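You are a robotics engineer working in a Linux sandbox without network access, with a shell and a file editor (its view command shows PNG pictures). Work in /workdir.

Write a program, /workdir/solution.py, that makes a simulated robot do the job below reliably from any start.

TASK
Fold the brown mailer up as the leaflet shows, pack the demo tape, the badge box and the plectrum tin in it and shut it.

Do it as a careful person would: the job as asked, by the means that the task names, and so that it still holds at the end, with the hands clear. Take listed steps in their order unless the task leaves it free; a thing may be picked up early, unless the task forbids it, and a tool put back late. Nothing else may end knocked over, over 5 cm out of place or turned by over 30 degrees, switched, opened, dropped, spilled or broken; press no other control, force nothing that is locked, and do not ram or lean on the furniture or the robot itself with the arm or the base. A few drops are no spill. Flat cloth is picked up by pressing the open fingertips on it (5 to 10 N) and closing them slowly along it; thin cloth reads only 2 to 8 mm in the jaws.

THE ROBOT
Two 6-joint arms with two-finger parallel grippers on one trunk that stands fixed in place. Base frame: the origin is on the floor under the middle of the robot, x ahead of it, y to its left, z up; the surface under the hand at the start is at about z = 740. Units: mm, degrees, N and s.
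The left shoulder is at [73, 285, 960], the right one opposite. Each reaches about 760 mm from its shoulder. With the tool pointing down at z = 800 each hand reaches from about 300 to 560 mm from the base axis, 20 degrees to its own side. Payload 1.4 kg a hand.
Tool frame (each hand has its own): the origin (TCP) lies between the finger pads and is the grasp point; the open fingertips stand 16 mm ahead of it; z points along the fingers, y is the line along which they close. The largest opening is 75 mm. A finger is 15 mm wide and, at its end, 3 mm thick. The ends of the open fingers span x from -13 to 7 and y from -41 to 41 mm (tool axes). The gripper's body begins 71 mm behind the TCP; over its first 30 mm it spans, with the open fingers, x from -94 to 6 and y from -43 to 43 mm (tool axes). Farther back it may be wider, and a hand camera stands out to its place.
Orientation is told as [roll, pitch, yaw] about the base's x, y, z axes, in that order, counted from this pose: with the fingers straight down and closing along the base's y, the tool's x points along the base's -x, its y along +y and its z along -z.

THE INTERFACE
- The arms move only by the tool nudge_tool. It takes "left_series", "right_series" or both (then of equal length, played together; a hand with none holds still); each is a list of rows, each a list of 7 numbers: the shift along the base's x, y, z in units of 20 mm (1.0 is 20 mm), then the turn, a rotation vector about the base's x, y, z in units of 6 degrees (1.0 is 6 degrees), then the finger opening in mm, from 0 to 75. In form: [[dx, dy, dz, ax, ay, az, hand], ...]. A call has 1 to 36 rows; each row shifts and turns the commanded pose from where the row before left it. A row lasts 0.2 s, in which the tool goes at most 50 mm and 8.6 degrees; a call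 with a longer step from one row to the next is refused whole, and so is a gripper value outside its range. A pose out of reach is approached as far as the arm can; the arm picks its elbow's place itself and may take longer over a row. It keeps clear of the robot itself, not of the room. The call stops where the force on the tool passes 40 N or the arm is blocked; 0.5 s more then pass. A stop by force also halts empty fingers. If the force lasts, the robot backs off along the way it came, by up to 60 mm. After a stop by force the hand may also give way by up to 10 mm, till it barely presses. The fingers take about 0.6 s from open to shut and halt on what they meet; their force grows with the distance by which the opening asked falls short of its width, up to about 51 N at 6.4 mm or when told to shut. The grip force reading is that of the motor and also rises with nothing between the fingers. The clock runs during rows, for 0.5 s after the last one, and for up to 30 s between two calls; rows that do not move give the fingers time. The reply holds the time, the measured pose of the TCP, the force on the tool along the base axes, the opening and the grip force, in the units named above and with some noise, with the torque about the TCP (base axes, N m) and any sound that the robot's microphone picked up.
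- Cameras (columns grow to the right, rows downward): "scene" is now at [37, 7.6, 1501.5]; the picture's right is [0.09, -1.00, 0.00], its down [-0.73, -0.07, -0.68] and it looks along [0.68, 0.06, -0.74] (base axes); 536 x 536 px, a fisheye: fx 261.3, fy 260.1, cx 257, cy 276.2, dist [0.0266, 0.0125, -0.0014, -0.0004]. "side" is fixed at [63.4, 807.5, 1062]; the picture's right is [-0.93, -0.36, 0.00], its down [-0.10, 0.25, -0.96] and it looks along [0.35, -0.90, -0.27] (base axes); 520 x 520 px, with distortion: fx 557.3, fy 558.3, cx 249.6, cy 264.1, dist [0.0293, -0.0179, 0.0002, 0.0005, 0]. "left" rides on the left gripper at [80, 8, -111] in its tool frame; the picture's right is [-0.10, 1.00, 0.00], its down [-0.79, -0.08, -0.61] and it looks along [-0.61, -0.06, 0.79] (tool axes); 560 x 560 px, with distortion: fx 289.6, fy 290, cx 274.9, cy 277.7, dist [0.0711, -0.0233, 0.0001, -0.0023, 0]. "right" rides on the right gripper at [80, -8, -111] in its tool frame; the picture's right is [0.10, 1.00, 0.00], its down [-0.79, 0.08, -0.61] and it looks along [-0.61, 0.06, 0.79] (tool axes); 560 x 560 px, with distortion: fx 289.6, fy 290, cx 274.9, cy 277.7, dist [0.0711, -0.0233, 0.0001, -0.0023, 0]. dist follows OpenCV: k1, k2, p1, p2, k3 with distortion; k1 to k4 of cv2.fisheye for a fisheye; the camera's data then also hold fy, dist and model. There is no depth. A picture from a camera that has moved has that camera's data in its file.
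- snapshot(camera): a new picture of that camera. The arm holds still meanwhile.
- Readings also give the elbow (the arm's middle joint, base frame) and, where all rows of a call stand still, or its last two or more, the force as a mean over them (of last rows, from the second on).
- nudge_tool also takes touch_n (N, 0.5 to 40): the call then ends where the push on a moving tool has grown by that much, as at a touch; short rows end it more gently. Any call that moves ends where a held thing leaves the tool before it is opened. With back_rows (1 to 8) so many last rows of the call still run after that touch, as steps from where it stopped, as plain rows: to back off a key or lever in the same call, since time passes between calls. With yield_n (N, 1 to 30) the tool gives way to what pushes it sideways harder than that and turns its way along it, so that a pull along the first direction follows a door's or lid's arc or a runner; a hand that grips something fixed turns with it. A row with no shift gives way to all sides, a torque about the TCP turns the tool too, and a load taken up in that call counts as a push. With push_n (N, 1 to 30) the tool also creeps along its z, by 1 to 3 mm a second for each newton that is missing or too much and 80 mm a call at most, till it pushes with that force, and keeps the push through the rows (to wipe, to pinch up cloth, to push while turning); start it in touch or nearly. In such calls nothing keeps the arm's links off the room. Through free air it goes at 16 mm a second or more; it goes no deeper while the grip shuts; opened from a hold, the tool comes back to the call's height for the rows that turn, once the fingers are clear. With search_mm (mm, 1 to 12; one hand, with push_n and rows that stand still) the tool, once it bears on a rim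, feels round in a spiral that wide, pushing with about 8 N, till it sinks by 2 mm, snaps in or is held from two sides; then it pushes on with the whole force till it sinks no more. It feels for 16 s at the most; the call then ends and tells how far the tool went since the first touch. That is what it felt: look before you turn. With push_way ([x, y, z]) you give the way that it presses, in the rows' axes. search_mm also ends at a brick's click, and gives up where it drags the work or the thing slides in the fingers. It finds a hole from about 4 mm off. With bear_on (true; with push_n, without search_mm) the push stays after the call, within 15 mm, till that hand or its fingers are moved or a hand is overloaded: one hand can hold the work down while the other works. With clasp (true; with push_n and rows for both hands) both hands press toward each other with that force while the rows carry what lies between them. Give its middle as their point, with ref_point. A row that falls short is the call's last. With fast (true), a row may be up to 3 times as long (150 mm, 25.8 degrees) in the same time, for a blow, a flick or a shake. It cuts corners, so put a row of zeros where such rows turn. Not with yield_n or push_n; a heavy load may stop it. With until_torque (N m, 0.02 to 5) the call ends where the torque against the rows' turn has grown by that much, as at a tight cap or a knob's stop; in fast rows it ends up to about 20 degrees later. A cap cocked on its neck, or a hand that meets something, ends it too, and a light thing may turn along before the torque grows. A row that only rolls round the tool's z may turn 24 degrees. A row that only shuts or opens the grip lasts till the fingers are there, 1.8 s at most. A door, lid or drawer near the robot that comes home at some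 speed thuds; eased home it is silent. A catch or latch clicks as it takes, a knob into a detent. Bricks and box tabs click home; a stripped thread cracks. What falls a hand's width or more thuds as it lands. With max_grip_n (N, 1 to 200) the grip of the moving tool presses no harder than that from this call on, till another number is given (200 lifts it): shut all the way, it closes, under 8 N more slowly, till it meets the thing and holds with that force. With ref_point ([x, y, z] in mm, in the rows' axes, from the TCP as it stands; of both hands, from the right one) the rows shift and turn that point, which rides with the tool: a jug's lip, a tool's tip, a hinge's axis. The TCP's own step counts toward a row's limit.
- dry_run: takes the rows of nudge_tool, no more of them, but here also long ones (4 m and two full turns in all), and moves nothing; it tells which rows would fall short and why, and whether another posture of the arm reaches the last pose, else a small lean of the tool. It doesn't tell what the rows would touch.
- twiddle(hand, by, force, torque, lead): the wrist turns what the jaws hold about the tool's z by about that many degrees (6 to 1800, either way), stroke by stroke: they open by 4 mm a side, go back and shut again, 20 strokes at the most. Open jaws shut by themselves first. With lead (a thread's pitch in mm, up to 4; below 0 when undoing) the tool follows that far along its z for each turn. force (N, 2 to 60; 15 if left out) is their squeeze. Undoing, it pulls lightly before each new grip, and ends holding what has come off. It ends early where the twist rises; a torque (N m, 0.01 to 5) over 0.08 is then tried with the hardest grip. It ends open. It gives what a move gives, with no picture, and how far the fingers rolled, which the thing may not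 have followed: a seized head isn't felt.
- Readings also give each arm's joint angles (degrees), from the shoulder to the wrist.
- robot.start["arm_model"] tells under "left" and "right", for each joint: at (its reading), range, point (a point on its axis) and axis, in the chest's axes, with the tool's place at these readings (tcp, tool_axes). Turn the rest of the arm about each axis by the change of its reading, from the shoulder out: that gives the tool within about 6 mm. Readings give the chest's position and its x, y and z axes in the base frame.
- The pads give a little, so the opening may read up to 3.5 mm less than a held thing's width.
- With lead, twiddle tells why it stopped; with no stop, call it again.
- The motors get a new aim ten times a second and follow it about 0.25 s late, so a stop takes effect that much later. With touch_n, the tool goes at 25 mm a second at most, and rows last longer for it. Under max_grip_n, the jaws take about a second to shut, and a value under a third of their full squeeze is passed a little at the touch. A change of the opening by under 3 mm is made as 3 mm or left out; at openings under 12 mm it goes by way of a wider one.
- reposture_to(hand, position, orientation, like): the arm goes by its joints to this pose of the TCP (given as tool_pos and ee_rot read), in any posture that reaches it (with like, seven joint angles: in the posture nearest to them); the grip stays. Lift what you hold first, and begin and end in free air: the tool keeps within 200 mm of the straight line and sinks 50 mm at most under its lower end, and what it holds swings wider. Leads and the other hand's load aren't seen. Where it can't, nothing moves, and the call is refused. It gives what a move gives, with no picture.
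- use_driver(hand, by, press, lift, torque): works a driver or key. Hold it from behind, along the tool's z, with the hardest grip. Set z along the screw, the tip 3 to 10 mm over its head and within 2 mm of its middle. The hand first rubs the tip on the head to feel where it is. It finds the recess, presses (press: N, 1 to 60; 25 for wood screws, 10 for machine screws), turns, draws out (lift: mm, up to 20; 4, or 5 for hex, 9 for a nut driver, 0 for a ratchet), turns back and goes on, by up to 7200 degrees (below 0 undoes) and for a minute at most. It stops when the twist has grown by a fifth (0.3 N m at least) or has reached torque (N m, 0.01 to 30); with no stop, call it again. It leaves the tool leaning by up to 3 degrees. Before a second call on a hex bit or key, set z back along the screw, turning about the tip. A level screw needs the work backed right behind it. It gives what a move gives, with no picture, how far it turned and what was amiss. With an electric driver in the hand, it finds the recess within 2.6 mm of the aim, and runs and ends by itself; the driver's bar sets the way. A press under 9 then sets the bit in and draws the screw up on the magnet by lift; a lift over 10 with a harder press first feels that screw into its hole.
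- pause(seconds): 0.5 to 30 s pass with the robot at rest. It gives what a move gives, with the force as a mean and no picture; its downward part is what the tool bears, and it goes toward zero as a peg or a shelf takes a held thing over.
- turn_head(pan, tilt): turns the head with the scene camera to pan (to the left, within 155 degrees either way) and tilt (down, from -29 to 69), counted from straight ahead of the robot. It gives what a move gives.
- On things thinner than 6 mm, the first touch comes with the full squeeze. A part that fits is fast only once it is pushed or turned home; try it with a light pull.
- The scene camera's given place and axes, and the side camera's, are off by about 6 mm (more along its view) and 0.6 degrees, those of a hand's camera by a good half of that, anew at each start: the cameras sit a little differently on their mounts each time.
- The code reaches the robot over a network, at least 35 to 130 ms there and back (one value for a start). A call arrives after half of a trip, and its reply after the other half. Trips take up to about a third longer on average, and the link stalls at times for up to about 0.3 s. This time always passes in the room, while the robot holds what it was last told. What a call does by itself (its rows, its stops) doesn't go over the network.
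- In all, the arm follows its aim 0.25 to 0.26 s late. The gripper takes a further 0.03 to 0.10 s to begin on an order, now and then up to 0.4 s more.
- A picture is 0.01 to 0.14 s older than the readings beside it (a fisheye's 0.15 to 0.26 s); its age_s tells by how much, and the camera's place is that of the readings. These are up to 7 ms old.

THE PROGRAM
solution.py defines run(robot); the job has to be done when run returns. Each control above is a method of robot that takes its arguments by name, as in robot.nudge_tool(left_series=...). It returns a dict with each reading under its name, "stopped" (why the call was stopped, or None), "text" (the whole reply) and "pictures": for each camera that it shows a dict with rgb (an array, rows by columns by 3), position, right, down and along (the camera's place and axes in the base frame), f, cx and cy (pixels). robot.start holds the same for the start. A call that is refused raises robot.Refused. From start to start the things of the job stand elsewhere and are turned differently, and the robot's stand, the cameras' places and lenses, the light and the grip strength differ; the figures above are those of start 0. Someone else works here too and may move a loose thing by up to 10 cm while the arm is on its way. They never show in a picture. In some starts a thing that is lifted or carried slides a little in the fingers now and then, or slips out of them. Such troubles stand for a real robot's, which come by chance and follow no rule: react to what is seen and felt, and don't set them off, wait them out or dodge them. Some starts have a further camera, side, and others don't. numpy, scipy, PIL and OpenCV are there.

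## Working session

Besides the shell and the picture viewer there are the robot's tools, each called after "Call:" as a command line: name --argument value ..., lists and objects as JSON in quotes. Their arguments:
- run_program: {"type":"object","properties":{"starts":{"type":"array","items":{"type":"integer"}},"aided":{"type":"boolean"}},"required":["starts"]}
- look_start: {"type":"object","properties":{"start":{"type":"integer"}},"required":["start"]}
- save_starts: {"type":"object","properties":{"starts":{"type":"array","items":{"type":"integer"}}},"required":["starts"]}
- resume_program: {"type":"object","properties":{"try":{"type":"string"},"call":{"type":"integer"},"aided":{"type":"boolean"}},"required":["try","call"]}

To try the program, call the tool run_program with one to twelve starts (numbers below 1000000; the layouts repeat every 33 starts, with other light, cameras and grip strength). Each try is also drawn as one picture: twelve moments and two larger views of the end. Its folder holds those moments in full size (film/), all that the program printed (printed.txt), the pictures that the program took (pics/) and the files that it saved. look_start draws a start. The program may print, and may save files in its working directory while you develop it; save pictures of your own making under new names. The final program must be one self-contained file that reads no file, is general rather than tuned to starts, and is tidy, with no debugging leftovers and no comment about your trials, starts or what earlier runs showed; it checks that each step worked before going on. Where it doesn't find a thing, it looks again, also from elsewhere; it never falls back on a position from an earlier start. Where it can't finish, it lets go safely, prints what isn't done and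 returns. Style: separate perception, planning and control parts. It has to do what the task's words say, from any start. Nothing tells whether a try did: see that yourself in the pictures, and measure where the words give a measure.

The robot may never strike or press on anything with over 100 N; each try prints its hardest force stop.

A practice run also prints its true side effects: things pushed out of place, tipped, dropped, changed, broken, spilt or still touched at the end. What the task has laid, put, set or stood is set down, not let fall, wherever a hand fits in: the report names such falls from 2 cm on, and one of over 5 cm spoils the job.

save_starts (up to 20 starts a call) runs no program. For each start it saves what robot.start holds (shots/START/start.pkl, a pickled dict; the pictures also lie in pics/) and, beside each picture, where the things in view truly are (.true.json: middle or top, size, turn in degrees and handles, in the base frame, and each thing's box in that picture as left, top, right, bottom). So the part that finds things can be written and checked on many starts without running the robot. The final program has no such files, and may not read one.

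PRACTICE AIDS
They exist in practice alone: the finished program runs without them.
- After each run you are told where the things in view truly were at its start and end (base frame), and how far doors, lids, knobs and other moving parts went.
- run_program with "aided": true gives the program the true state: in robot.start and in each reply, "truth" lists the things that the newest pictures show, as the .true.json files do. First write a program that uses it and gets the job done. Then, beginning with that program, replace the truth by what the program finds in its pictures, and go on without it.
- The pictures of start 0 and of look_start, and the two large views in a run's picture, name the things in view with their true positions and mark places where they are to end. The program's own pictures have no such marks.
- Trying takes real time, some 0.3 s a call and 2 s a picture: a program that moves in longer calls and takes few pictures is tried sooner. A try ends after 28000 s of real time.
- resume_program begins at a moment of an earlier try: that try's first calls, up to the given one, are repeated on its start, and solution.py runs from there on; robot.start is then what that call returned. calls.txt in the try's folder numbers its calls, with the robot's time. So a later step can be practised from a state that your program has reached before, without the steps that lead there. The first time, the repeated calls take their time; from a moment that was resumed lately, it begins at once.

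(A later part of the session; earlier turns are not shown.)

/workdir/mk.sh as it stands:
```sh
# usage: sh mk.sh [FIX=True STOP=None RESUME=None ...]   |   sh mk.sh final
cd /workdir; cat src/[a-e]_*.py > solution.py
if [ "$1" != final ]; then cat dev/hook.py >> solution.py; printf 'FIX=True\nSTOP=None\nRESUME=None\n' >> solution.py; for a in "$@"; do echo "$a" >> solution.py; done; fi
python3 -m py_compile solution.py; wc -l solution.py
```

```bash
cd /workdir; cat src/d_control.py; cat dev/hook.py
```

```text
# ======================================================================================
# Control: from ways to rows of commands, and from replies to poses and pictures
# ======================================================================================


class Trouble(Exception):
    """Something did not go as planned."""


@dataclass
class Aim:
    """What an arm is asked for in one row. p and R are the true pose of the TCP, q the readings that give it."""
    p: np.ndarray
    R: np.ndarray
    q: np.ndarray
    flanks: np.ndarray
    opening: float
    load: np.ndarray
    command: tuple


def finger_point(pad, opening):
    return TIP + (0, pad * opening / 2, 0)


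class Arm:
    """One arm. Its joints are soft and sticky, so its commands lead the aim by what friction and load take up."""
    FRICTION = vec(0.23, 0.74, 0.5, 0.36, 0.46, 0.36)
    STIFFNESS = vec(85, 85, 85, 11, 11, 11)

    def __init__(self, hand, start):
        self.hand, self.errors, self.in_step = hand, ArmErrors(hand), True
        self.read(start)
        camera, (p, R) = Camera(start['pictures'][hand]), self.pose
        self.mount, self.axes = (camera.pos - p) @ R, R.T @ camera.R
        self.aim = Aim(p, R, self.q, np.zeros(6), self.width, np.zeros(6), self.pose)
        self.rebase()

    def read(self, reply):
        turn = Rotation.from_euler('xyz', reply[self.hand + '_ee_rot'], degrees=True).as_matrix()
        self.pose = vec(*reply[self.hand + '_tool_pos']), turn @ TOOL_DOWN
        self.q = inverse(self.hand, *self.pose, stretch=True)
        self.width = reply[self.hand + '_width']

    def rebase(self):
        """Take the pose that the arm stands in as its aim, with no load."""
        p, R = self.errors.true_pose(self.q, self.aim.flanks)
        self.aim = replace(self.aim, p=p, R=R, q=self.q, load=np.zeros(6))

    def get_in_step(self):
        """A stop leaves the robot's command some mm off ours. How far shows at the end of a move through free air."""
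        if not self.in_step:
            (p, R), (aimed_p, aimed_R), command = self.pose, forward(self.hand, self.aim.q), self.aim.command
            self.aim = replace(self.aim, command=(command[0] + p - aimed_p, R @ aimed_R.T @ command[1]))
            self.in_step = True

    def finger(self, pad=0):
        """Where the fingertips, or one of them, truly are."""
        p, R = self.errors.true_pose(self.q, self.aim.flanks)
        return p + R @ finger_point(pad, self.width)

    def here(self):
        return Way(self.aim.p + self.aim.R @ TIP, self.aim.R, self.aim.opening)

    def balls(self):
        balls = arm_balls(self.hand, self.q, self.width)
        balls[:, :3] += self.errors.true_pose(self.q, self.aim.flanks)[0] - self.pose[0]
        return balls

    def shot(self, camera):
        R = camera.R @ self.axes.T
        q = inverse(self.hand, camera.pos - R @ self.mount, R, stretch=True)
        return Shot(self.hand, camera, q, self.aim.flanks, self.mount, self.axes)

    def plan(self, ways):
        """The aims of the rows that lead through these ways."""
        aims, lead = [self.aim], np.zeros(6)
        for way in ways:
            first = aims[-1]
            last_opening = first.opening if way.opening is None else way.opening
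            lever = ZERO if way.at is None else way.at - way.p
            last_load = np.r_[way.force, way.torque + np.cross(lever, way.force) / 1000]
            start, turn = first.p + first.R @ finger_point(way.pad, first.opening), rotvec_of(way.R @ first.R.T)
            count = way.rows or 1 + int(max(np.linalg.norm(way.p - start) / way.step, np.linalg.norm(turn) / 7.5))
            for share in np.arange(1, count + 1) / count:
                opening = first.opening + share * (last_opening - first.opening) if way.pad else last_opening
                point, R = finger_point(way.pad, opening), rotation(share * turn) @ first.R
                p, load = start + share * (way.p - start) - R @ point, first.load + share * (last_load - first.load)
                motion = (self.errors.readings_for(p, R, aims[-1].flanks) - aims[-1].q) / 0.15
                flanks, lead = np.clip(aims[-1].flanks + motion, -1, 1), np.clip(lead + motion, -1, 1)
                q = self.errors.readings_for(p, R, flanks)
                give = np.degrees(joint_torques(self.hand, q, load[:3], load[3:], point) / self.STIFFNESS)
                command = np.clip(q + self.FRICTION * lead + give, JOINT_RANGE[:, 0] + 1.5, JOINT_RANGE[:, 1] - 1.5)
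                reached = self.errors.true_pose(np.clip(q, *JOINT_RANGE.T), flanks)[0]
                if np.linalg.norm(reached - p) > 15:
                    raise Trouble(f'the {self.hand} hand does not reach {np.round(p)}')
                aims.append(Aim(p, R, q, flanks, opening, load, forward(self.hand, command)))
        return aims[1:]

    def in_short_steps(self, aims):
        """These aims with more put between, so that no row is longer than the robot takes."""
        steps, (p, R) = [], self.aim.command
        for aim in aims:
            shift, turn = aim.command[0] - p, rotvec_of(aim.command[1] @ R.T)
            count = 1 + int(max(np.linalg.norm(shift) / 49.5, np.linalg.norm(turn) / 8.55))
            steps += [replace(aim, command=(p + shift * k / count, rotation(turn * k / count) @ R))
                      for k in range(1, count + 1)]
            p, R = aim.command
        return steps

    def rows(self, aims):
        commands = [self.aim.command] + [aim.command for aim in aims]
        return [np.r_[(p - before) / 20, rotvec_of(R @ turned.T) / 6, np.clip(aim.opening, 0, 75)].tolist()
                for (before, turned), (p, R), aim in zip(commands, commands[1:], aims)]


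class Body:
    """The robot: both arms, the head's camera and the microphone."""
    MOST_ROWS = 36

    def __init__(self, robot):
        self.robot = robot
        self.arms = {hand: Arm(hand, robot.start) for hand in SIDE}
        self.head_pose, self.tints, self.clicks = None, {}, 0

    def call(self, control, **arguments):
        try:
            reply = getattr(self.robot, control)(**arguments)
        except self.robot.Refused as refusal:
            raise Trouble(f'{control} was refused: {refusal}') from None
        self.clicks += reply['text'].count('click')
        if 'left_tool_pos' in reply:
            for arm in self.arms.values():
                arm.read(reply)
        return reply

    def move(self, ways, settle=1, carrying=False, **options):
        """Play the ways of one hand or both, and stand for some rows at the end.

        Card that shifts in the jaws halts a call as if it had left them; unless a thing is carried, the move goes on.
        """
        todo = {hand: self.arms[hand].plan(series) for hand, series in ways.items()}
        for _ in range(20):
            todo = {hand: self.arms[hand].in_short_steps(aims) for hand, aims in todo.items()}
            length, settle = max(map(len, todo.values())) + settle, 0
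            todo = {hand: aims + aims[-1:] * (length - len(aims)) for hand, aims in todo.items()}
            series = {hand + '_series': self.arms[hand].rows(aims[:self.MOST_ROWS]) for hand, aims in todo.items()}
            resting = {hand: arm.pose for hand, arm in self.arms.items() if hand not in todo}
            reply = self.call('nudge_tool', **series, **options)
            stopped = reply['stopped'] or ('a pose is out of reach' if 'out of reach' in reply['text'] else '')
            row = re.search(r'row (\d+)', stopped)
            played = min(int(row[1]) if row else self.MOST_ROWS, length)
            for hand, aims in todo.items():
                self.arms[hand].aim = aims[played - 1]
            todo = {hand: aims[played:] for hand, aims in todo.items()}
            if stopped:
                todo = {hand: todo.get(hand) or [arm.aim] for hand, arm in self.arms.items()}
                for hand, arm in self.arms.items():
                    arm.aim, arm.in_step = replace(arm.aim, command=resting.get(hand, arm.pose)), False
                if carrying or 'held thing' not in stopped:
                    break
            elif played == length:
                return
        for arm in self.arms.values():
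            arm.rebase()
        raise Trouble(stopped)

    def wait(self, seconds):
        self.call('pause', seconds=seconds)

    def camera(self, name):
        """A new picture, at the pose that the robot gives for its camera."""
        return Camera(self.call('snapshot', camera=name)['pictures'][name], self.tints.get(name))

    def view(self, name):
        """A new picture, at its camera's true pose and with the arms masked."""
        camera = self.camera(name)
        if name in self.arms:
            camera = camera.posed(*self.arms[name].errors.camera_pose(self.arms[name].shot(camera)))
        elif self.head_pose:
            camera = camera.posed(*self.head_pose)
        for arm in self.arms.values():
            camera.hide(arm.balls())
        return camera


# ---------------------------------------------------------------- development hook
import pickle,builtins,time,glob,inspect,traceback,types
np.set_printoptions(precision=1,suppress=True,linewidth=200)
_LOG=open('log.txt','w')
def print(*a,**k): builtins.print(*a,**k,file=_LOG,flush=True)
NAMES={'front':'front wall','back':'back wall','lid':'lid','flap':'tuck flap'}
for s_,n_ in ((1,'right'),(-1,'left')):
    for k_,v_ in {'front ear':'front ear','back ear':'back ear','outer':'outer wall','top':'wall top','inner':'inner wall','wing':'lid wing'}.items(): NAMES[k_,s_]=n_+' '+v_
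def short(k): return k if isinstance(k,str) else k[0].replace('front ','f').replace('back ','b')+'+-'[k[1]<0]
I=lambda v:'('+','.join('%.0f'%x for x in v)+')'
FINE=False
H=types.SimpleNamespace(n=0,T={},seen=set(),off=np.zeros(3),shown={},clock=0,looks=[],states=[],job=None,text='',t0=time.time(),used=[])
def truth():
    t=H.T['brown mailer']; return Mailer(t['centre'][0]+H.off[0],t['centre'][1]+H.off[1],t['yaw']+H.off[2],{k:H.T[n]['now'] for k,n in NAMES.items() if n in H.T})
def changes():
    if not H.T: return ''
    m=truth(); t=H.T['brown mailer']; a={short(k):round(v,1) if FINE and k in ('back','front') else round(v) for k,v in m.angles.items()}
    a['@']='%d,%d,%d'%(*t['centre'][:2],t['yaw'])+(' T%d'%t['tilt'] if t['tilt'] else '')
    for n in SIZES:
        if n in H.T: u=H.T[n]; a[n[:3]]='%d,%d,%d,%d'%(*u['centre'],u['yaw'])+(',T%d'%u['tilt'] if u['tilt'] else '')
    old,H.shown=H.shown,a
    return ' '.join(f'{k}={v}' for k,v in a.items() if old.get(k,0)!=v)
def caller():
    fs=[f for f in inspect.stack(0) if isinstance(f.frame.f_locals.get('self'),Job) and f.function not in ('play','visit','<lambda>','<dictcomp>')]
    if not fs: return ''
    src=SRC[fs[0].lineno-1]; k=re.findall(r'(?:stroke|plan|hold)\.(?!hand)(\w+)',src)
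    return k[-1] if k else fs[0].function
try: SRC=open(__file__).read().split('\n')
except Exception: SRC=['']*5000
_call=Body.call
def call(self,control,**kw):
    r=_call(self,control,**kw); H.n+=1; H.clock=r.get('clock',H.clock)
    for t in r.get('truth',[]): H.T[t['name'].replace('brown mailer ','')]=t
    H.text+=' '.join(l[-100:] for l in r['text'].split('\n') if 'reach' in l or 'heard' in l)+(' <%s>'%r['stopped'][:110] if r['stopped'] else '')
    if 'left_force' in r: H.r=r
    return r
Body.call=call
_move=Body.move
def move(self,ways,*a,**kw):
    H.text=''
    try: _move(self,ways,*a,**kw)
    finally:
        c=caller(); ch=changes()
        big=any(np.linalg.norm(self.arms[h].finger(w[-1].pad)-w[-1].p)>4.5 for h,w in ways.items()) and H.job.body.head_pose
        if c!='pose_both' and H.job.body.head_pose or ch or H.text or big:
            m=truth() if H.T else H.job.mailer or Mailer(0,0,0); out=[]
            for h,w in ways.items():
                arm=self.arms[h]; p=arm.finger(w[-1].pad); R=arm.errors.true_pose(arm.q,arm.aim.flanks)[1]
                out.append(f"{h[0]}{I(m.local(p))} F{I(H.r[h+'_force']@m.R)} e{I((p-w[-1].p)@m.R)} r{I(rotvec_of(R@w[-1].R.T)@m.R)} w{arm.width:.1f}")
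            print(H.n,c,*(out if c!='pose_both' or big else []),ch,H.text)
Body.move=move
_view=Body.view
def view(self,name):
    cam=_view(self,name); cam.meta=dict(n=H.n,name=name,pos=cam.pos,R=cam.R,tint=cam.tint,balls=np.vstack([a.balls() for a in self.arms.values()])); return cam
Body.view=view
plain=lambda m:(*m.pos[:2],m.yaw,dict(m.angles))
def keep(**k):
    H.looks.append(k); pickle.dump(H.looks,open('looks.pkl','wb'))
_read=read_mailer
def read_mailer(guesses,cameras,ranges,*a,**kw):
    t0=time.process_time(); fit=_read(guesses,cameras,ranges,*a,**kw); f=fit.mailer; c=caller(); line=f'{H.n} {c.upper()} {fit.matched}/{fit.expected}={fit.share:.2f} {time.process_time()-t0:.1f}s'
    if not H.T:
        keep(kind=c,guesses=[plain(g) for g in guesses],ranges=ranges,cams=[k.meta for k in cameras],truth=None,got=plain(f))
        print(line,I((*f.pos[:2],f.yaw)),*[f'{short(k)}={f.angles[k]:.0f}' for k in ranges]); return fit
    m=truth(); d=(f.pos-m.pos)[:2]; dy=wrap(f.yaw-m.yaw); da={k:f.angles[k]-m.angles[k] for k in PANELS}
    keep(kind=c,guesses=[plain(g) for g in guesses],ranges=ranges,cams=[k.meta for k in cameras],truth=plain(m),got=plain(f))
    bad=np.linalg.norm(d)>7 or abs(dy)>4 or fit.share<FAIR_FIT or any(abs(da[k])>14 for k in ranges if k[0] not in ('top','inner'))
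    print(line,'d',I((*d,dy)),*[f'{short(k)}{v:+.0f}' for k,v in da.items() if k in ranges or abs(v)>6],'FIX'*bool(bad and FIX)+'BAD'*bool(bad and not FIX),changes())
    if bad and FIX: fit=Fit(m,fit.cameras,fit.information,100,100)
    return fit
_find=find_item
def find_item(cam,name,near=None,**kw):
    it=_find(cam,name,near,**kw); t=H.T.get(name); keep(kind='item',name=name,cams=[cam.meta],truth=t,off=H.off,near=near)
    if t:
        true=Item(name,vec(t['centre'][0]+H.off[0],t['centre'][1]+H.off[1],TABLE),t['yaw'])
        print(H.n,'ITEM',name,cam.meta['name'],'none' if it is None else I((*(it.foot-true.foot)[:2],wrap(it.yaw-true.yaw,360 if name==TAPE else 180))),changes())
        if it is None and FIX and near is not None and not t['tilt']: it=true; print('FIX')
    else: print(H.n,'ITEM',name,cam.meta['name'],'none' if it is None else I((*it.foot[:2],it.yaw)))
    return it
_inbox=seen_in_box
def seen_in_box(cam,name,box):
    s=_inbox(cam,name,box); t=H.T.get(name); keep(kind='inbox',name=name,cams=[cam.meta],truth=t,off=H.off,box=plain(box))
    if t:
        m=truth(); l=m.local(vec(*t['centre'])+(*H.off[:2],0)); inside=bool((abs(l[:2])<(84,55)).all()); print(H.n,'INBOX',name,s,I(l),round(wrap(t['yaw']-m.yaw,180)),t['tilt'],'FIX'*(s!=inside and FIX))
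        if FIX: s=inside
    else: print(H.n,'INBOX',name,s)
    return s
_cal=calibrate
def calibrate(blank,shots):
    e,b,c=_cal(blank,shots)
    if H.T: H.off=np.zeros(3); m=truth(); H.off=vec(*(b.pos-m.pos)[:2],0)
    print(H.n,'CAL',c,H.off,*[f"{h} {x.terms['zero']} {x.terms['shift']}" for h,x in e.items()]); return e,b,c
def freeze(job,i):
    arms={h:dict(change=np.concatenate(list(a.errors.terms.values()))-ArmErrors.TYPICAL,aim=dict(vars(a.aim)),rest={k:getattr(a,k) for k in ('mount','axes','pose','q','width','in_step')}) for h,a in job.arms.items()}
    H.states.append(dict(n=H.n,clock=H.clock,step=job.steps()[i][0],mailer=job.mailer and plain(job.mailer),items={n:(t.foot,t.yaw) for n,t in job.items.items()},side=job.side,locked=set(job.locked),head=job.body.head_pose,tints=dict(job.body.tints),arms=arms,T=dict(H.T),off=H.off))
    pickle.dump(H.states,open('steps.pkl','wb'))
def thaw(robot):
    real=robot.start; job=Job(types.SimpleNamespace(start=pickle.load(open('/workdir/shots/0/start.pkl','rb')))); job.body.robot=robot
    f=sorted(glob.glob('/workdir/runs/'+RESUME[0]+'*/steps.pkl'))[-1]; S=[s for s in pickle.load(open(f,'rb')) if s['n']==RESUME[1]][0]
    job.mailer=Mailer(*S['mailer']); job.items={n:Item(n,*t) for n,t in S['items'].items()}; job.side=S['side']; job.locked=S['locked']; job.body.head_pose=S['head']; job.body.tints=S['tints']
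    for h,a in job.arms.items(): d=S['arms'][h]; a.errors=ArmErrors(h,d['change']); a.aim=Aim(**d['aim']); vars(a).update(d['rest'])
    H.n,H.T,H.off=S['n'],S['T'],S['off']; print('resumed',f,S['step']); return job,[n for n,_ in job.steps()].index(S['step'])
def run(robot):
    job,first=thaw(robot) if robot.start.get('clock',1)>0 else (Job(robot),0); H.job=job
    try:
        for i,(name,step) in enumerate(job.steps()):
            if i<first: continue
            freeze(job,i); print(f'== {H.n} {name} sim {H.clock:.0f} real {time.time()-H.t0:.0f}')
            if name==STOP: break
            step()
        else: print('ALL DONE')
    except Trouble as e: print('GIVING UP',name,e)
    except Exception: print('CRASH',traceback.format_exc())
    job.stand_clear(); job.body.view('scene'); H.shown={}; print('END',changes(),f'sim {H.clock:.0f} real {time.time()-H.t0:.0f}')
```

```bash
cd /workdir; sh mk.sh; cat src/a_geometry.py
```

```text
2285 solution.py
"""Fold the brown mailer, pack the demo tape, the badge box and the plectrum tin in it, and shut it.

The file has five parts: geometry, perception, planning, control and the job itself.
Lengths are in mm, angles in degrees, forces in N and torques in N m, all in the base frame
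unless a name says otherwise.
"""
import copy
import itertools
import math
import re
from contextlib import contextmanager, suppress
from dataclasses import dataclass, field, replace
from functools import partial

import cv2
import numpy as np
from scipy.spatial import cKDTree
from scipy.spatial.distance import cdist
from scipy.spatial.transform import Rotation

# ======================================================================================
# Geometry: rotations, the arms, the mailer and the things to pack
# ======================================================================================


def vec(*values):
    return np.array(values, float)


def unit(v):
    return np.asarray(v, float) / np.linalg.norm(v)


def cos_sin(angle):
    return math.cos(math.radians(angle)), math.sin(math.radians(angle))


def wrap(angle, period=360):
    return (angle + period / 2) % period - period / 2


def heading(v):
    return math.degrees(math.atan2(v[1], v[0]))


def rotation(rotvec):
    """Matrix of a rotation vector given in degrees."""
    return cv2.Rodrigues(np.radians(np.asarray(rotvec, float)))[0]


def rotvec_of(R):
    return np.degrees(Rotation.from_matrix(R).as_rotvec())


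def rot_x(angle):
    return rotation((angle, 0, 0))


def rot_y(angle):
    return rotation((0, angle, 0))


def rot_z(angle):
    return rotation((0, 0, angle))


ZERO = vec(0, 0, 0)
UP = vec(0, 0, 1)
TABLE = 740.0

SIDE = {'left': 1, 'right': -1}
OTHER = {'left': 'right', 'right': 'left'}
TOOL_DOWN = np.diag([-1.0, 1.0, -1.0])
TIP = vec(0, 0, 16)
WRIST_TO_TCP = vec(44, 0, 166.3)
JOINT_RANGE = np.array([[-148, 173], [-88, 118], [14, 175], [-88, 88], [2, 178], [-118, 118]], float)


def shoulder(hand):
    return vec(60, 300 * SIDE[hand], 960)


def arm_chain(hand, q):
    """Pose of the TCP at joint angles q, with a point on each joint's axis and that axis."""
    s = SIDE[hand]
    R = rot_z(-s * q[0])
    points, axes = [shoulder(hand)], [-s * UP]
    for link, angle in zip(((20, 0, 0), (0, 0, 264), (-60, 0, 245)), q[1:4]):
        points.append(points[-1] + R @ link)
        axes.append(R[:, 1])
        R = R @ rot_y(angle)
    wrist = points[-1] + 74 * R[:, 2]
    axes.append(-s * R[:, 0])
    R = R @ rot_x(-s * q[4])
    axes.append(R[:, 1])
    R = R @ rot_y(q[5]) @ rot_x(90 * s)
    return wrist + R @ WRIST_TO_TCP, R, np.array(points + [wrist, wrist]), np.array(axes)


def forward(hand, q):
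    return arm_chain(hand, q)[:2]


def inverse(hand, p, R, stretch=False):
    """Joint angles that put the TCP at a pose. Out of reach: None, or with stretch the straight arm's."""
    s = SIDE[hand]
    wrist = p - R @ WRIST_TO_TCP - shoulder(hand)
    swing = heading(wrist)
    local = rot_z(-swing) @ R
    z = local[:, 2]
    pitch = math.degrees(math.atan2(z[0], z[2])) % 360
    side_tilt = math.degrees(math.atan2(math.hypot(z[0], z[2]), -s * z[1]))
    rest = (rot_y(pitch) @ rot_x(-s * side_tilt)).T @ local @ rot_x(-90 * s)
    c, n = cos_sin(pitch)
    out, up = math.hypot(wrist[0], wrist[1]) - 20 - 74 * n, wrist[2] - 74 * c
    upper, fore = 264, math.hypot(60, 245)
    bend = (out ** 2 + up ** 2 - upper ** 2 - fore ** 2) / (2 * upper * fore)
    if abs(bend) > 1 and not stretch:
        return None
    bend = math.acos(max(-1, min(bend, 1)))
    lift = math.degrees(math.atan2(out, up) - math.atan2(fore * math.sin(bend), upper + fore * math.cos(bend)))
    elbow = math.degrees(bend + math.atan2(60, 245))
    return vec(-s * swing, lift, elbow, pitch - lift - elbow, side_tilt, heading((rest[0, 0], rest[0, 2])))


def reach_margin(hand, tip, R):
    """Degrees left to the nearest joint limit with the fingertips at a pose; negative out of reach."""
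    q = inverse(hand, tip - R @ TIP, R)
    return -99 if q is None else min((q - JOINT_RANGE[:, 0]).min(), (JOINT_RANGE[:, 1] - q).min())


def joint_torques(hand, q, force, torque=ZERO, point=ZERO):
    """Joint torques with which a point of the tool exerts a force and a torque."""
    p, R, points, axes = arm_chain(hand, q)
    return np.cross(axes, p + R @ point - points) @ force / 1000 + axes @ torque


def weight_torques(hand, q):
    """Torques that the arm's own weight puts on its joints."""
    _, R, points, axes = arm_chain(hand, q)
    centres = np.vstack([(points[1:4] + points[2:5]) / 2, points[4] + 70 * R[:, 2]])
    carried = np.array([[1, 1, 1, 1], [1, 1, 1, 1], [0, 1, 1, 1], [0, 0, 1, 1], [0, 0, 0, 1], [0, 0, 0, 1]])
    weights = carried * vec(1.4, 1.0, 0.5, 1.0) * 9.81
    levers = np.cross(centres[None] - points[:, None], -UP) / 1000
    return np.einsum('jk,jkc,jc->j', weights, levers, axes)


FINGER_BALLS = np.array([[0, 2, 10, 7], [-8, 4, -6, 13], [-18, 7, -26, 21], [-12, 10, -48, 20], [-50, 7, -48, 20],
                         [-80, 5, -56, 14]], float)
HAND_BALLS = np.array([[-15, 25, -72, 24], [-15, -25, -72, 24], [-72, 25, -72, 24], [-72, -25, -72, 24],
                       [-44, 0, -110, 36], [-44, 0, -150, 36], [-44, 0, -180, 38], [20, 0, -124, 10],
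                       [50, 0, -124, 10], [88, 0, -122, 24]], float)


def arm_balls(hand, q, opening):
    """Balls (x, y, z, radius) that fill an arm, from the fingertips to the shoulder."""
    p, R, points, axes = arm_chain(hand, q)
    finger = FINGER_BALLS + (0, opening / 2, 0, 0)
    balls = np.vstack([finger, finger * (1, -1, 1, 1), HAND_BALLS])
    balls[:, :3] = p + balls[:, :3] @ R.T
    motor = points[4] + np.outer((45, 85), SIDE[hand] * axes[4])
    links = np.vstack([np.linspace(points[3], points[2], 6), np.linspace(points[2], points[1], 6)])
    return np.vstack([balls, np.c_[motor, np.full(2, 38)], np.c_[links, np.full(12, 48)]])


def tool_axes(back, camera):
    """Tool orientation with the wrist toward `back` from the fingertips and the camera toward `camera`."""
    z = -unit(back)
    x = unit(camera - z * (camera @ z))
    return np.column_stack([x, np.cross(z, x), z])


CARD = 2.7
BOX_SIDES = (1, -1)
HAND_AT = {1: 'right', -1: 'left'}


def mailer_panels():
    """The flat blank: panel -> (parent, way from the base to its crease, distance of the crease, outline).

    The origin is the middle of the base, y points from the front wall to the lid, and the panels that
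    come in pairs are keyed (name, side) with the side the sign of their x.
    """
    def mirrored(half):
        return half + [(-x, y) for x, y in half[::-1]]

    panels = {
        'base': (None, None, 0, mirrored([(90.5, -56.5), (90.5, 56.5)])),
        'front': ('base', (0, -1), 56.5,
                  mirrored([(3.6, -120.7), (6.7, -122.8), (9.5, -129.5), (86.3, -129.5), (86.3, -56.5)])),
        'back': ('base', (0, 1), 56.5, mirrored([(86.3, 56.5), (86.3, 129.5)])),
        'lid': ('back', (0, 1), 129.5, mirrored([(80, 129.5), (80, 239)])),
        'flap': ('lid', (0, 1), 239, mirrored([(75, 239), (75, 282.5), (70, 297), (60, 303), (52, 304.2)])),
    }
    ear = [(87.5, 128), (114.3, 125.8), (139.5, 112), (139.5, 64.3), (135.8, 60.3), (87.5, 60.3)]
    inner = [(170.5, 54), (242.5, 51), (242.5, 41), (244.5, 38.5), (244.5, 21), (242.5, 19)]
    wing = [(80, 133.8), (90, 135.5), (100, 139), (111, 146), (122.5, 155.8), (133.8, 168.8), (142.6, 180.5),
            (142.6, 212), (80, 232.5)]
    for s in BOX_SIDES:
        for name, parent, crease, outline in (
                ('front ear', 'front', 87.5, [(x, -y) for x, y in ear]),
                ('back ear', 'back', 87.5, ear),
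                ('outer', 'base', 90.5, [(90.5, -58), (164, -58), (164, 58), (90.5, 58)]),
                ('top', ('outer', s), 164, [(164, -55), (170.5, -55), (170.5, 55), (164, 55)]),
                ('inner', ('top', s), 170.5, inner + [(x, -y) for x, y in inner[::-1]]),
                ('wing', 'lid', 80, wing)):
            panels[name, s] = (parent, (s, 0), crease, [(s * x, y) for x, y in outline])
    return panels


PANELS = mailer_panels()


def hangs_on(panel, crease):
    """Whether a panel moves when that crease is folded."""
    return panel is not None and (panel == crease or hangs_on(PANELS[panel][0], crease))


class Mailer:
    """Where the mailer lies and how far each crease is folded (0 flat, 90 as in the shut box)."""

    def __init__(self, x, y, yaw, angles=None):
        self.pos, self.yaw, self.R = vec(x, y, TABLE + CARD / 2), yaw, rot_z(yaw)
        self.angles = {**dict.fromkeys(PANELS, 0.0), **(angles or {})}
        self._frames = {}

    def _changed(self, **fields):
        other = copy.copy(self)
        other.__dict__.update(fields, _frames={})
        return other

    def bent(self, angles):
        return self._changed(angles={**self.angles, **angles})

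    def placed(self, x, y, yaw):
        return Mailer(x, y, yaw, self.angles)

    def toward(self, place, share):
        """The mailer a share of the way to the place (x, y, yaw)."""
        x, y = self.pos[:2] + share * (vec(*place[:2]) - self.pos[:2])
        return self.placed(x, y, self.yaw + share * wrap(place[2] - self.yaw))

    def tipped(self, panel, angle):
        """The mailer tipped up about the crease of a panel of the base."""
        _, way, crease, _ = PANELS[panel]
        pivot = self.at('base', *(crease * vec(*way)))
        T = rotation(angle * np.cross(UP, self.way('base', *way)))
        return self._changed(R=T @ self.R, pos=pivot + T @ (self.pos - pivot))

    def frame(self, panel):
        """Rotation and offset that take a panel from the flat blank to where it is."""
        parent, way, crease, _ = PANELS[panel]
        if parent is None:
            return self.R, self.pos
        if panel not in self._frames:
            R, p = self.frame(parent)
            T = rotation(self.angles[panel] * vec(way[1], -way[0], 0))
            hinge = crease * vec(*way, 0)
            self._frames[panel] = R @ T, p + R @ (hinge - T @ hinge)
        return self._frames[panel]

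    def at(self, panel, x, y, z=0.0):
        R, p = self.frame(panel)
        return p + R @ (x, y, z)

    def way(self, panel, x, y, z=0.0):
        return self.frame(panel)[0] @ (x, y, z)

    def corners(self, panel):
        R, p = self.frame(panel)
        return p + np.array(PANELS[panel][3]) @ R[:, :2].T

    def local(self, point):
        return (point - self.pos) @ self.R

    def pinch(self, panel, point, back, camera):
        """Fingertip pose that holds a panel by its faces; back and camera are ways in that panel."""
        return self.at(panel, *point), tool_axes(self.way(panel, *back), self.way(panel, *camera))


TAPE, BADGE, TIN = 'demo tape', 'badge box', 'plectrum tin'
SIZES = {TAPE: vec(110, 17, 70), BADGE: vec(58, 50, 18), TIN: vec(62, 42, 17)}


@dataclass
class Item:
    """A box-shaped thing: the middle of its foot and the heading of its long side."""
    name: str
    foot: np.ndarray
    yaw: float

    @property
    def size(self):
        return SIZES[self.name]

    def at(self, shares):
        """Points given as shares of its size: x and y from -0.5 to 0.5, z from 0 to 1."""
        return self.foot + (np.asarray(shares) * self.size) @ rot_z(self.yaw).T
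```

Call:
run_program --starts '[31,0,4,1,2,3]' --aided true

```text
start 31: the program ran to its end; ended at 587 s after 303 calls; force stops 0; side effects: none; picture: runs/077_start31/film.png
truly, at the start (base frame, mm): brown mailer middle [425.0, -23.0, 741.0], turned -86.0 degrees; demo tape middle [535.0, 317.0, 775.0], turned -55.0 degrees; brown mailer inside top [429.0, -23.0, 743.0], turned -86.0 degrees; badge box middle [358.0, -341.0, 749.0], turned 90.0 degrees; plectrum tin middle [563.0, -209.0, 748.0], turned 96.0 degrees; brown mailer left front ear middle [326.0, 82.0, 741.0], turned to -0.0 degrees (shut 90.0, open 0.0); brown mailer left outer wall middle [416.0, 104.0, 741.0], turned to -0.0 degrees (shut 90.0, open 0.0); brown mailer left wall top middle [413.0, 144.0, 741.0], turned to 0.0 degrees (shut 90.0, open 0.0); brown mailer front wall middle [333.0, -30.0, 741.0], turned to -0.0 degrees (shut 90.0, open 0.0); brown mailer left inner wall middle [410.0, 183.0, 741.0], turned to 0.0 degrees (shut 90.0, open 0.0); brown mailer right front ear middle [342.0, -142.0, 741.0], turned to -0.0 degrees (shut 90.0, open 0.0); brown mailer right inner wall middle [441.0, -229.0, 741.0], turned to 0.0 degrees (shut 90.0, open 0.0); brown mailer right wall top middle [438.0, -190.0, 741.0], turned to 0.0 degrees (shut 90.0, open 0.0); brown mailer right outer wall middle [435.0, -150.0, 741.0], turned to -0.0 degrees (shut 90.0, open 0.0); brown mailer left back ear middle [508.0, 96.0, 741.0], turned to 0.0 degrees (shut 90.0, open 0.0); brown mailer back wall middle [518.0, -16.0, 741.0], turned to -0.0 degrees (shut 90.0, open 0.0)
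truly, at the end (base frame, mm): brown mailer middle [369.0, -17.0, 741.0], turned -81.0 degrees; demo tape middle [492.0, 470.0, 775.0], turned -44.0 degrees; brown mailer inside top [373.0, -16.0, 743.0], turned -81.0 degrees; badge box middle [371.0, -470.0, 749.0], turned -180.0 degrees; plectrum tin middle [534.0, -472.0, 748.0], turned 0.0 degrees; brown mailer left wall top middle [347.0, 124.0, 797.0], turned to 39.1 degrees (shut 90.0, open 0.0); brown mailer right inner wall middle [401.0, -221.0, 742.0], turned to 0.5 degrees (shut 90.0, open 0.0); brown mailer left inner wall middle [352.0, 94.0, 819.0], turned to 64.9 degrees (shut 90.0, open 0.0); brown mailer left lid wing middle [473.0, 108.0, 837.0], turned to -1.3 degrees (shut 90.0, open 0.0); brown mailer right wall top middle [395.0, -182.0, 742.0], turned to -0.3 degrees (shut 90.0, open 0.0); brown mailer right lid wing middle [506.0, -103.0, 837.0], turned to -0.6 degrees (shut 90.0, open 0.0); brown mailer right front ear middle [350.0, -109.0, 778.0], turned to 87.6 degrees (shut 90.0, open 0.0)
truly, parts that move: brown mailer left front ear turns from 90 (shut) to 0 (open) degrees: -0 at the start, -68.8 to 151.3 on the way, 83.4 at the end; brown mailer left outer wall turns from 90 (shut) to 0 (open) degrees: -0 at the start, -4.4 to 90.3 on the way, 45.5 at the end; brown mailer left wall top turns from 90 (shut) to 0 (open) degrees: 0 at the start, -0.6 to 69.7 on the way, 39.1 at the end; brown mailer front wall turns from 90 (shut) to 0 (open) degrees: -0 at the start, -0 to 158.5 on the way, 86.7 at the end; brown mailer left inner wall turns from 90 (shut) to 0 (open) degrees: 0 at the start, -0.1 to 113.4 on the way, 64.9 at the end; brown mailer right front ear turns from 90 (shut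) to 0 (open) degrees: -0 at the start, -68.8 to 153.8 on the way, 87.6 at the end; brown mailer right inner wall turns from 90 (shut) to 0 (open) degrees: 0 at the start, 0 to 1 on the way, 0.5 at the end; brown mailer right wall top turns from 90 (shut) to 0 (open) degrees: 0 at the start, -0.6 to 0.9 on the way, -0.3 at the end

start 0: the program ran to its end; ended at 540 s after 279 calls; force stops 0; side effects: none; picture: runs/077_start0/film.png
truly, at the start (base frame, mm): brown mailer middle [351.0, -104.0, 741.0], turned -109.0 degrees; demo tape middle [315.0, 322.0, 775.0], turned -53.0 degrees; brown mailer inside top [354.0, -105.0, 743.0], turned -109.0 degrees; badge box middle [414.0, -403.0, 749.0], turned -108.0 degrees; plectrum tin middle [431.0, -503.0, 748.0], turned -37.0 degrees; brown mailer left front ear middle [300.0, 32.0, 741.0], turned to -0.0 degrees (shut 90.0, open 0.0); brown mailer front wall middle [263.0, -74.0, 741.0], turned to 0.0 degrees (shut 90.0, open 0.0); brown mailer left outer wall middle [392.0, 17.0, 741.0], turned to -0.0 degrees (shut 90.0, open 0.0); brown mailer left wall top middle [405.0, 54.0, 741.0], turned to 0.0 degrees (shut 90.0, open 0.0); brown mailer right inner wall middle [284.0, -299.0, 741.0], turned to 0.0 degrees (shut 90.0, open 0.0); brown mailer right wall top middle [296.0, -262.0, 741.0], turned to 0.0 degrees (shut 90.0, open 0.0); brown mailer left inner wall middle [417.0, 92.0, 741.0], turned to 0.0 degrees (shut 90.0, open 0.0); brown mailer right outer wall middle [309.0, -224.0, 741.0], turned to -0.0 degrees (shut 90.0, open 0.0); brown mailer right front ear middle [227.0, -181.0, 741.0], turned to -0.0 degrees (shut 90.0, open 0.0); brown mailer right back ear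 middle [401.0, -240.0, 741.0], turned to 0.0 degrees (shut 90.0, open 0.0); brown mailer left back ear middle [474.0, -27.0, 741.0], turned to 0.0 degrees (shut 90.0, open 0.0)
truly, at the end (base frame, mm): brown mailer middle [369.0, -9.0, 741.0], turned -82.0 degrees; demo tape middle [330.0, 468.0, 775.0], turned -45.0 degrees; brown mailer inside top [373.0, -8.0, 743.0], turned -82.0 degrees; badge box middle [333.0, -466.0, 749.0], turned 0.0 degrees; plectrum tin middle [431.0, -503.0, 748.0], turned -37.0 degrees; brown mailer left wall top middle [350.0, 132.0, 798.0], turned to 39.1 degrees (shut 90.0, open 0.0); brown mailer left inner wall middle [354.0, 101.0, 819.0], turned to 64.6 degrees (shut 90.0, open 0.0); brown mailer right inner wall middle [396.0, -214.0, 742.0], turned to 0.4 degrees (shut 90.0, open 0.0); brown mailer left lid wing middle [476.0, 113.0, 837.0], turned to -1.3 degrees (shut 90.0, open 0.0); brown mailer right wall top middle [391.0, -175.0, 742.0], turned to -0.3 degrees (shut 90.0, open 0.0); brown mailer right lid wing middle [504.0, -99.0, 837.0], turned to -1.2 degrees (shut 90.0, open 0.0)
truly, parts that move: brown mailer left front ear turns from 90 (shut) to 0 (open) degrees: -0 at the start, -71.7 to 152.1 on the way, 83.8 at the end; brown mailer front wall turns from 90 (shut) to 0 (open) degrees: 0 at the start, 0 to 159.4 on the way, 86.9 at the end; brown mailer left outer wall turns from 90 (shut) to 0 (open) degrees: -0 at the start, -0.5 to 90.3 on the way, 46.3 at the end; brown mailer left wall top turns from 90 (shut) to 0 (open) degrees: 0 at the start, -0.6 to 69.6 on the way, 39.1 at the end; brown mailer right inner wall turns from 90 (shut) to 0 (open) degrees: 0 at the start, 0 to 0.7 on the way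, 0.4 at the end; brown mailer right wall top turns from 90 (shut) to 0 (open) degrees: 0 at the start, -0.6 to 0.2 on the way, -0.3 at the end; brown mailer left inner wall turns from 90 (shut) to 0 (open) degrees: 0 at the start, 0 to 111.8 on the way, 64.6 at the end; brown mailer right outer wall turns from 90 (shut) to 0 (open) degrees: -0 at the start, -1.2 to 8.6 on the way, 0.1 at the end

start 4: the program ran to its end; ended at 901 s after 447 calls; force stops 1, the hardest at 40 N; side effects: none; picture: runs/077_start4/film.png
truly, at the start (base frame, mm): brown mailer middle [448.0, -73.0, 741.0], turned 111.0 degrees; demo tape middle [440.0, 376.0, 775.0], turned -56.0 degrees; brown mailer inside top [444.0, -74.0, 743.0], turned 111.0 degrees; badge box middle [223.0, -347.0, 749.0], turned 157.0 degrees; plectrum tin middle [409.0, -310.0, 748.0], turned -97.0 degrees; brown mailer left lid wing middle [314.0, -238.0, 741.0], turned to 0.0 degrees (shut 90.0, open 0.0); brown mailer left back ear middle [402.0, -211.0, 741.0], turned to 0.0 degrees (shut 90.0, open 0.0); brown mailer lid middle [275.0, -138.0, 741.0], turned to -0.0 degrees (shut 90.0, open 0.0); brown mailer tuck flap middle [193.0, -169.0, 741.0], turned to -0.0 degrees (shut 90.0, open 0.0); brown mailer right back ear middle [322.0, 0.0, 741.0], turned to 0.0 degrees (shut 90.0, open 0.0); brown mailer right lid wing middle [238.0, -38.0, 741.0], turned to 0.0 degrees (shut 90.0, open 0.0); brown mailer back wall middle [361.0, -106.0, 741.0], turned to -0.0 degrees (shut 90.0, open 0.0); brown mailer right inner wall middle [375.0, 120.0, 741.0], turned to 0.0 degrees (shut 90.0, open 0.0); brown mailer right wall top middle [389.0, 84.0, 741.0], turned to 0.0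 degrees (shut 90.0, open 0.0); brown mailer right outer wall middle [403.0, 46.0, 741.0], turned to -0.0 degrees (shut 90.0, open 0.0); brown mailer left outer wall middle [493.0, -192.0, 741.0], turned to -0.0 degrees (shut 90.0, open 0.0)
truly, at the end (base frame, mm): brown mailer middle [429.0, 12.0, 741.0], turned -87.0 degrees; demo tape middle [459.0, 11.0, 778.0], turned -87.0 degrees; brown mailer inside top [433.0, 12.0, 743.0], turned -87.0 degrees; badge box middle [415.0, -18.0, 752.0], turned -178.0 degrees; plectrum tin middle [413.0, 41.0, 751.0], turned 2.0 degrees; brown mailer left lid wing middle [456.0, 99.0, 869.0], turned to 77.1 degrees (shut 90.0, open 0.0); brown mailer right lid wing middle [465.0, -72.0, 869.0], turned to 75.4 degrees (shut 90.0, open 0.0); brown mailer left wall top middle [424.0, 100.0, 815.0], turned to 84.6 degrees (shut 90.0, open 0.0); brown mailer tuck flap middle [487.0, 15.0, 957.0], turned to -0.2 degrees (shut 90.0, open 0.0)
truly, parts that move: brown mailer left lid wing turns from 90 (shut) to 0 (open) degrees: 0 at the start, -1.6 to 136.1 on the way, 77.1 at the end; brown mailer left back ear turns from 90 (shut) to 0 (open) degrees: 0 at the start, -11 to 150.1 on the way, 89.5 at the end; brown mailer lid turns from 90 (shut) to 0 (open) degrees: -0 at the start, -93.3 to 16.1 on the way, 0.9 at the end; brown mailer tuck flap turns from 90 (shut) to 0 (open) degrees: -0 at the start, -7.8 to -0 on the way, -0.2 at the end; brown mailer right back ear turns from 90 (shut) to 0 (open) degrees: 0 at the start, -27.9 to 151.4 on the way, 89.5 at the end; brown mailer right lid wing turns from 90 (shut) to 0 (open) degrees: 0 at the start, -2.5 to 132.8 on the way, 75.4 at the end; brown mailer back wall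 turns from 90 (shut) to 0 (open) degrees: -0 at the start, -0 to 148.5 on the way, 89.2 at the end; brown mailer right inner wall turns from 90 (shut) to 0 (open) degrees: 0 at the start, -0.1 to 109.8 on the way, 90.2 at the end

start 1: the program ran to its end; ended at 614 s after 312 calls; force stops 0; side effects: none; picture: runs/077_start1/film.png
truly, at the start (base frame, mm): brown mailer middle [424.0, 29.0, 741.0], turned 52.0 degrees; demo tape middle [439.0, 297.0, 775.0], turned -47.0 degrees; brown mailer inside top [421.0, 31.0, 743.0], turned 52.0 degrees; badge box middle [295.0, -312.0, 749.0], turned 138.0 degrees; plectrum tin middle [546.0, -347.0, 748.0], turned 52.0 degrees; brown mailer left inner wall middle [296.0, -134.0, 741.0], turned to 0.0 degrees (shut 90.0, open 0.0); brown mailer left wall top middle [320.0, -103.0, 741.0], turned to 0.0 degrees (shut 90.0, open 0.0); brown mailer left front ear middle [426.0, -117.0, 741.0], turned to -0.0 degrees (shut 90.0, open 0.0); brown mailer left outer wall middle [345.0, -72.0, 741.0], turned to -0.0 degrees (shut 90.0, open 0.0); brown mailer left back ear middle [282.0, -3.0, 741.0], turned to 0.0 degrees (shut 90.0, open 0.0); brown mailer right lid wing middle [346.0, 226.0, 741.0], turned to 0.0 degrees (shut 90.0, open 0.0); brown mailer front wall middle [497.0, -29.0, 741.0], turned to 0.0 degrees (shut 90.0, open 0.0); brown mailer tuck flap middle [211.0, 197.0, 741.0], turned to -0.0 degrees (shut 90.0, open 0.0); brown mailer left lid wing middle [214.0, 59.0, 741.0], turned to 0.0 degrees (shut 90.0, open 0.0); brown mailer back wall middle [351.0, 86.0, 741.0], turned to -0.0 degrees (shut 90.0, open 0.0); brown mailer lid middle [279.0, 143.0, 741.0], turned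 to -0.0 degrees (shut 90.0, open 0.0)
truly, at the end (base frame, mm): brown mailer middle [374.0, -2.0, 741.0], turned -90.0 degrees; demo tape middle [450.0, 468.0, 775.0], turned -65.0 degrees; brown mailer inside top [378.0, -2.0, 743.0], turned -90.0 degrees; badge box middle [330.0, -470.0, 749.0], turned -180.0 degrees; plectrum tin middle [528.0, -470.0, 748.0], turned 0.0 degrees; brown mailer left inner wall middle [373.0, 132.0, 810.0], turned to 64.2 degrees (shut 90.0, open 0.0); brown mailer left wall top middle [373.0, 154.0, 780.0], turned to 38.3 degrees (shut 90.0, open 0.0); brown mailer right inner wall middle [375.0, -208.0, 742.0], turned to 0.4 degrees (shut 90.0, open 0.0); brown mailer left lid wing middle [493.0, 106.0, 838.0], turned to -1.3 degrees (shut 90.0, open 0.0); brown mailer right lid wing middle [495.0, -107.0, 838.0], turned to -0.5 degrees (shut 90.0, open 0.0); brown mailer right wall top middle [375.0, -169.0, 742.0], turned to -0.2 degrees (shut 90.0, open 0.0)
truly, parts that move: brown mailer left inner wall turns from 90 (shut) to 0 (open) degrees: 0 at the start, 0 to 113.8 on the way, 64.2 at the end; brown mailer left wall top turns from 90 (shut) to 0 (open) degrees: 0 at the start, -0.5 to 69.8 on the way, 38.3 at the end; brown mailer left front ear turns from 90 (shut) to 0 (open) degrees: -0 at the start, -70.1 to 151.9 on the way, 86.6 at the end; brown mailer left outer wall turns from 90 (shut) to 0 (open) degrees: -0 at the start, -6.4 to 90.3 on the way, 29.2 at the end; brown mailer left back ear turns from 90 (shut) to 0 (open) degrees: 0 at the start, -28.1 to 152.1 on the way, 83.5 at the end; brown mailer right lid wing turns from 90 (shut) to 0 (open) degrees: 0 at the start, -6.3 to 1.2 on the way,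 -0.5 at the end; brown mailer front wall turns from 90 (shut) to 0 (open) degrees: 0 at the start, 0 to 158.9 on the way, 89.5 at the end; brown mailer tuck flap turns from 90 (shut) to 0 (open) degrees: -0 at the start, -0 to 0.1 on the way, 0 at the end

start 2: the program ran to its end; ended at 954 s after 478 calls; force stops 0; side effects: none; picture: runs/077_start2/film.png
truly, at the start (base frame, mm): brown mailer middle [305.0, -168.0, 741.0], turned -119.0 degrees; demo tape middle [292.0, 231.0, 775.0], turned -52.0 degrees; brown mailer inside top [308.0, -170.0, 743.0], turned -119.0 degrees; badge box middle [287.0, -526.0, 749.0], turned 32.0 degrees; plectrum tin middle [479.0, -536.0, 748.0], turned 40.0 degrees; brown mailer left front ear middle [279.0, -25.0, 741.0], turned to -0.0 degrees (shut 90.0, open 0.0); brown mailer left outer wall middle [367.0, -57.0, 741.0], turned to -0.0 degrees (shut 90.0, open 0.0); brown mailer left wall top middle [386.0, -22.0, 741.0], turned to 0.0 degrees (shut 90.0, open 0.0); brown mailer left inner wall middle [405.0, 12.0, 741.0], turned to 0.0 degrees (shut 90.0, open 0.0); brown mailer front wall middle [224.0, -123.0, 741.0], turned to -0.0 degrees (shut 90.0, open 0.0); brown mailer right back ear middle [330.0, -311.0, 741.0], turned to 0.0 degrees (shut 90.0, open 0.0); brown mailer right wall top middle [223.0, -314.0, 741.0], turned to 0.0 degrees (shut 90.0, open 0.0); brown mailer right outer wall middle [242.0, -280.0, 741.0], turned to -0.0 degrees (shut 90.0, open 0.0); brown mailer right inner wall middle [204.0, -349.0, 741.0], turned to 0.0 degrees (shut 90.0, open 0.0); brown mailer left back ear middle [439.0, -114.0, 741.0], turned to 0.0 degrees (shut 90.0, open 0.0); brown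 mailer right lid wing middle [413.0, -351.0, 741.0], turned to 0.0 degrees (shut 90.0, open 0.0)
truly, at the end (base frame, mm): brown mailer middle [438.0, 13.0, 741.0], turned -86.0 degrees; demo tape middle [468.0, 18.0, 778.0], turned -85.0 degrees; brown mailer inside top [442.0, 13.0, 743.0], turned -86.0 degrees; badge box middle [423.0, -18.0, 752.0], turned -176.0 degrees; plectrum tin middle [421.0, 43.0, 751.0], turned 4.0 degrees; brown mailer left lid wing middle [475.0, 100.0, 873.0], turned to 79.9 degrees (shut 90.0, open 0.0); brown mailer right lid wing middle [487.0, -69.0, 873.0], turned to 77.2 degrees (shut 90.0, open 0.0); brown mailer left wall top middle [432.0, 101.0, 815.0], turned to 86.8 degrees (shut 90.0, open 0.0)
truly, parts that move: brown mailer left front ear turns from 90 (shut) to 0 (open) degrees: -0 at the start, -72.7 to 152 on the way, 89.5 at the end; brown mailer left outer wall turns from 90 (shut) to 0 (open) degrees: -0 at the start, -3.2 to 90.3 on the way, 89.6 at the end; brown mailer left wall top turns from 90 (shut) to 0 (open) degrees: 0 at the start, -0.5 to 98.2 on the way, 86.8 at the end; brown mailer left inner wall turns from 90 (shut) to 0 (open) degrees: 0 at the start, 0 to 110.8 on the way, 92.6 at the end; brown mailer front wall turns from 90 (shut) to 0 (open) degrees: -0 at the start, -0 to 159.7 on the way, 89.6 at the end; brown mailer right back ear turns from 90 (shut) to 0 (open) degrees: 0 at the start, -28.1 to 148.9 on the way, 89.5 at the end; brown mailer right wall top turns from 90 (shut) to 0 (open) degrees: 0 at the start, -0.7 to 99.1 on the way, 89.7 at the end; brown mailer right outer wall turns from 90 (shut) to 0 (open) degrees: -0 at the start, -2 to 90.3 on the way, 89.6 at the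 end

start 3: the program ran to its end; ended at 869 s after 432 calls; force stops 0; side effects: none; picture: runs/077_start3/film.png
truly, at the start (base frame, mm): brown mailer middle [338.0, -43.0, 741.0], turned -92.0 degrees; demo tape middle [496.0, 245.0, 775.0], turned -115.0 degrees; brown mailer inside top [342.0, -43.0, 743.0], turned -92.0 degrees; badge box middle [417.0, -446.0, 749.0], turned 152.0 degrees; plectrum tin middle [428.0, -288.0, 748.0], turned 144.0 degrees; brown mailer right inner wall middle [330.0, -249.0, 741.0], turned to 0.0 degrees (shut 90.0, open 0.0); brown mailer left front ear middle [251.0, 73.0, 741.0], turned to -0.0 degrees (shut 90.0, open 0.0); brown mailer right wall top middle [331.0, -210.0, 741.0], turned to 0.0 degrees (shut 90.0, open 0.0); brown mailer right outer wall middle [333.0, -170.0, 741.0], turned to -0.0 degrees (shut 90.0, open 0.0); brown mailer left outer wall middle [343.0, 85.0, 741.0], turned to -0.0 degrees (shut 90.0, open 0.0); brown mailer front wall middle [245.0, -39.0, 741.0], turned to -0.0 degrees (shut 90.0, open 0.0); brown mailer left wall top middle [345.0, 125.0, 741.0], turned to 0.0 degrees (shut 90.0, open 0.0); brown mailer right front ear middle [242.0, -152.0, 741.0], turned to -0.0 degrees (shut 90.0, open 0.0); brown mailer right back ear middle [425.0, -159.0, 741.0], turned to 0.0 degrees (shut 90.0, open 0.0); brown mailer left inner wall middle [346.0, 164.0, 741.0], turned to 0.0 degrees (shut 90.0, open 0.0); brown mailer left back ear middle [434.0, 66.0, 741.0], turned to 0.0 degrees (shut 90.0, open 0.0)
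truly, at the end (base frame, mm): brown mailer middle [436.0, -15.0, 741.0], turned -95.0 degrees; demo tape middle [469.0, -20.0, 778.0], turned -95.0 degrees; brown mailer inside top [440.0, -16.0, 743.0], turned -95.0 degrees; badge box middle [417.0, -47.0, 752.0], turned 175.0 degrees; plectrum tin middle [425.0, 11.0, 751.0], turned 175.0 degrees; brown mailer right lid wing middle [502.0, -128.0, 866.0], turned to -0.7 degrees (shut 90.0, open 0.0); brown mailer left lid wing middle [492.0, 66.0, 874.0], turned to 76.1 degrees (shut 90.0, open 0.0); brown mailer right wall top middle [429.0, -103.0, 815.0], turned to 84.2 degrees (shut 90.0, open 0.0)
truly, parts that move: brown mailer right inner wall turns from 90 (shut) to 0 (open) degrees: 0 at the start, 0 to 109.1 on the way, 95.2 at the end; brown mailer left front ear turns from 90 (shut) to 0 (open) degrees: -0 at the start, -69.2 to 152.3 on the way, 89.5 at the end; brown mailer right wall top turns from 90 (shut) to 0 (open) degrees: 0 at the start, -0.4 to 98.1 on the way, 84.2 at the end; brown mailer right outer wall turns from 90 (shut) to 0 (open) degrees: -0 at the start, -2.4 to 90.3 on the way, 89.6 at the end; brown mailer left outer wall turns from 90 (shut) to 0 (open) degrees: -0 at the start, -3.9 to 90.3 on the way, 89.6 at the end; brown mailer front wall turns from 90 (shut) to 0 (open) degrees: -0 at the start, -0 to 158.6 on the way, 89.7 at the end; brown mailer left wall top turns from 90 (shut) to 0 (open) degrees: 0 at the start, -0.5 to 97.7 on the way, 85.7 at the end; brown mailer right front ear turns from 90 (shut) to 0 (open) degrees: -0 at the start, -69.2 to 153.1 on the way, 89.5 at the end
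```

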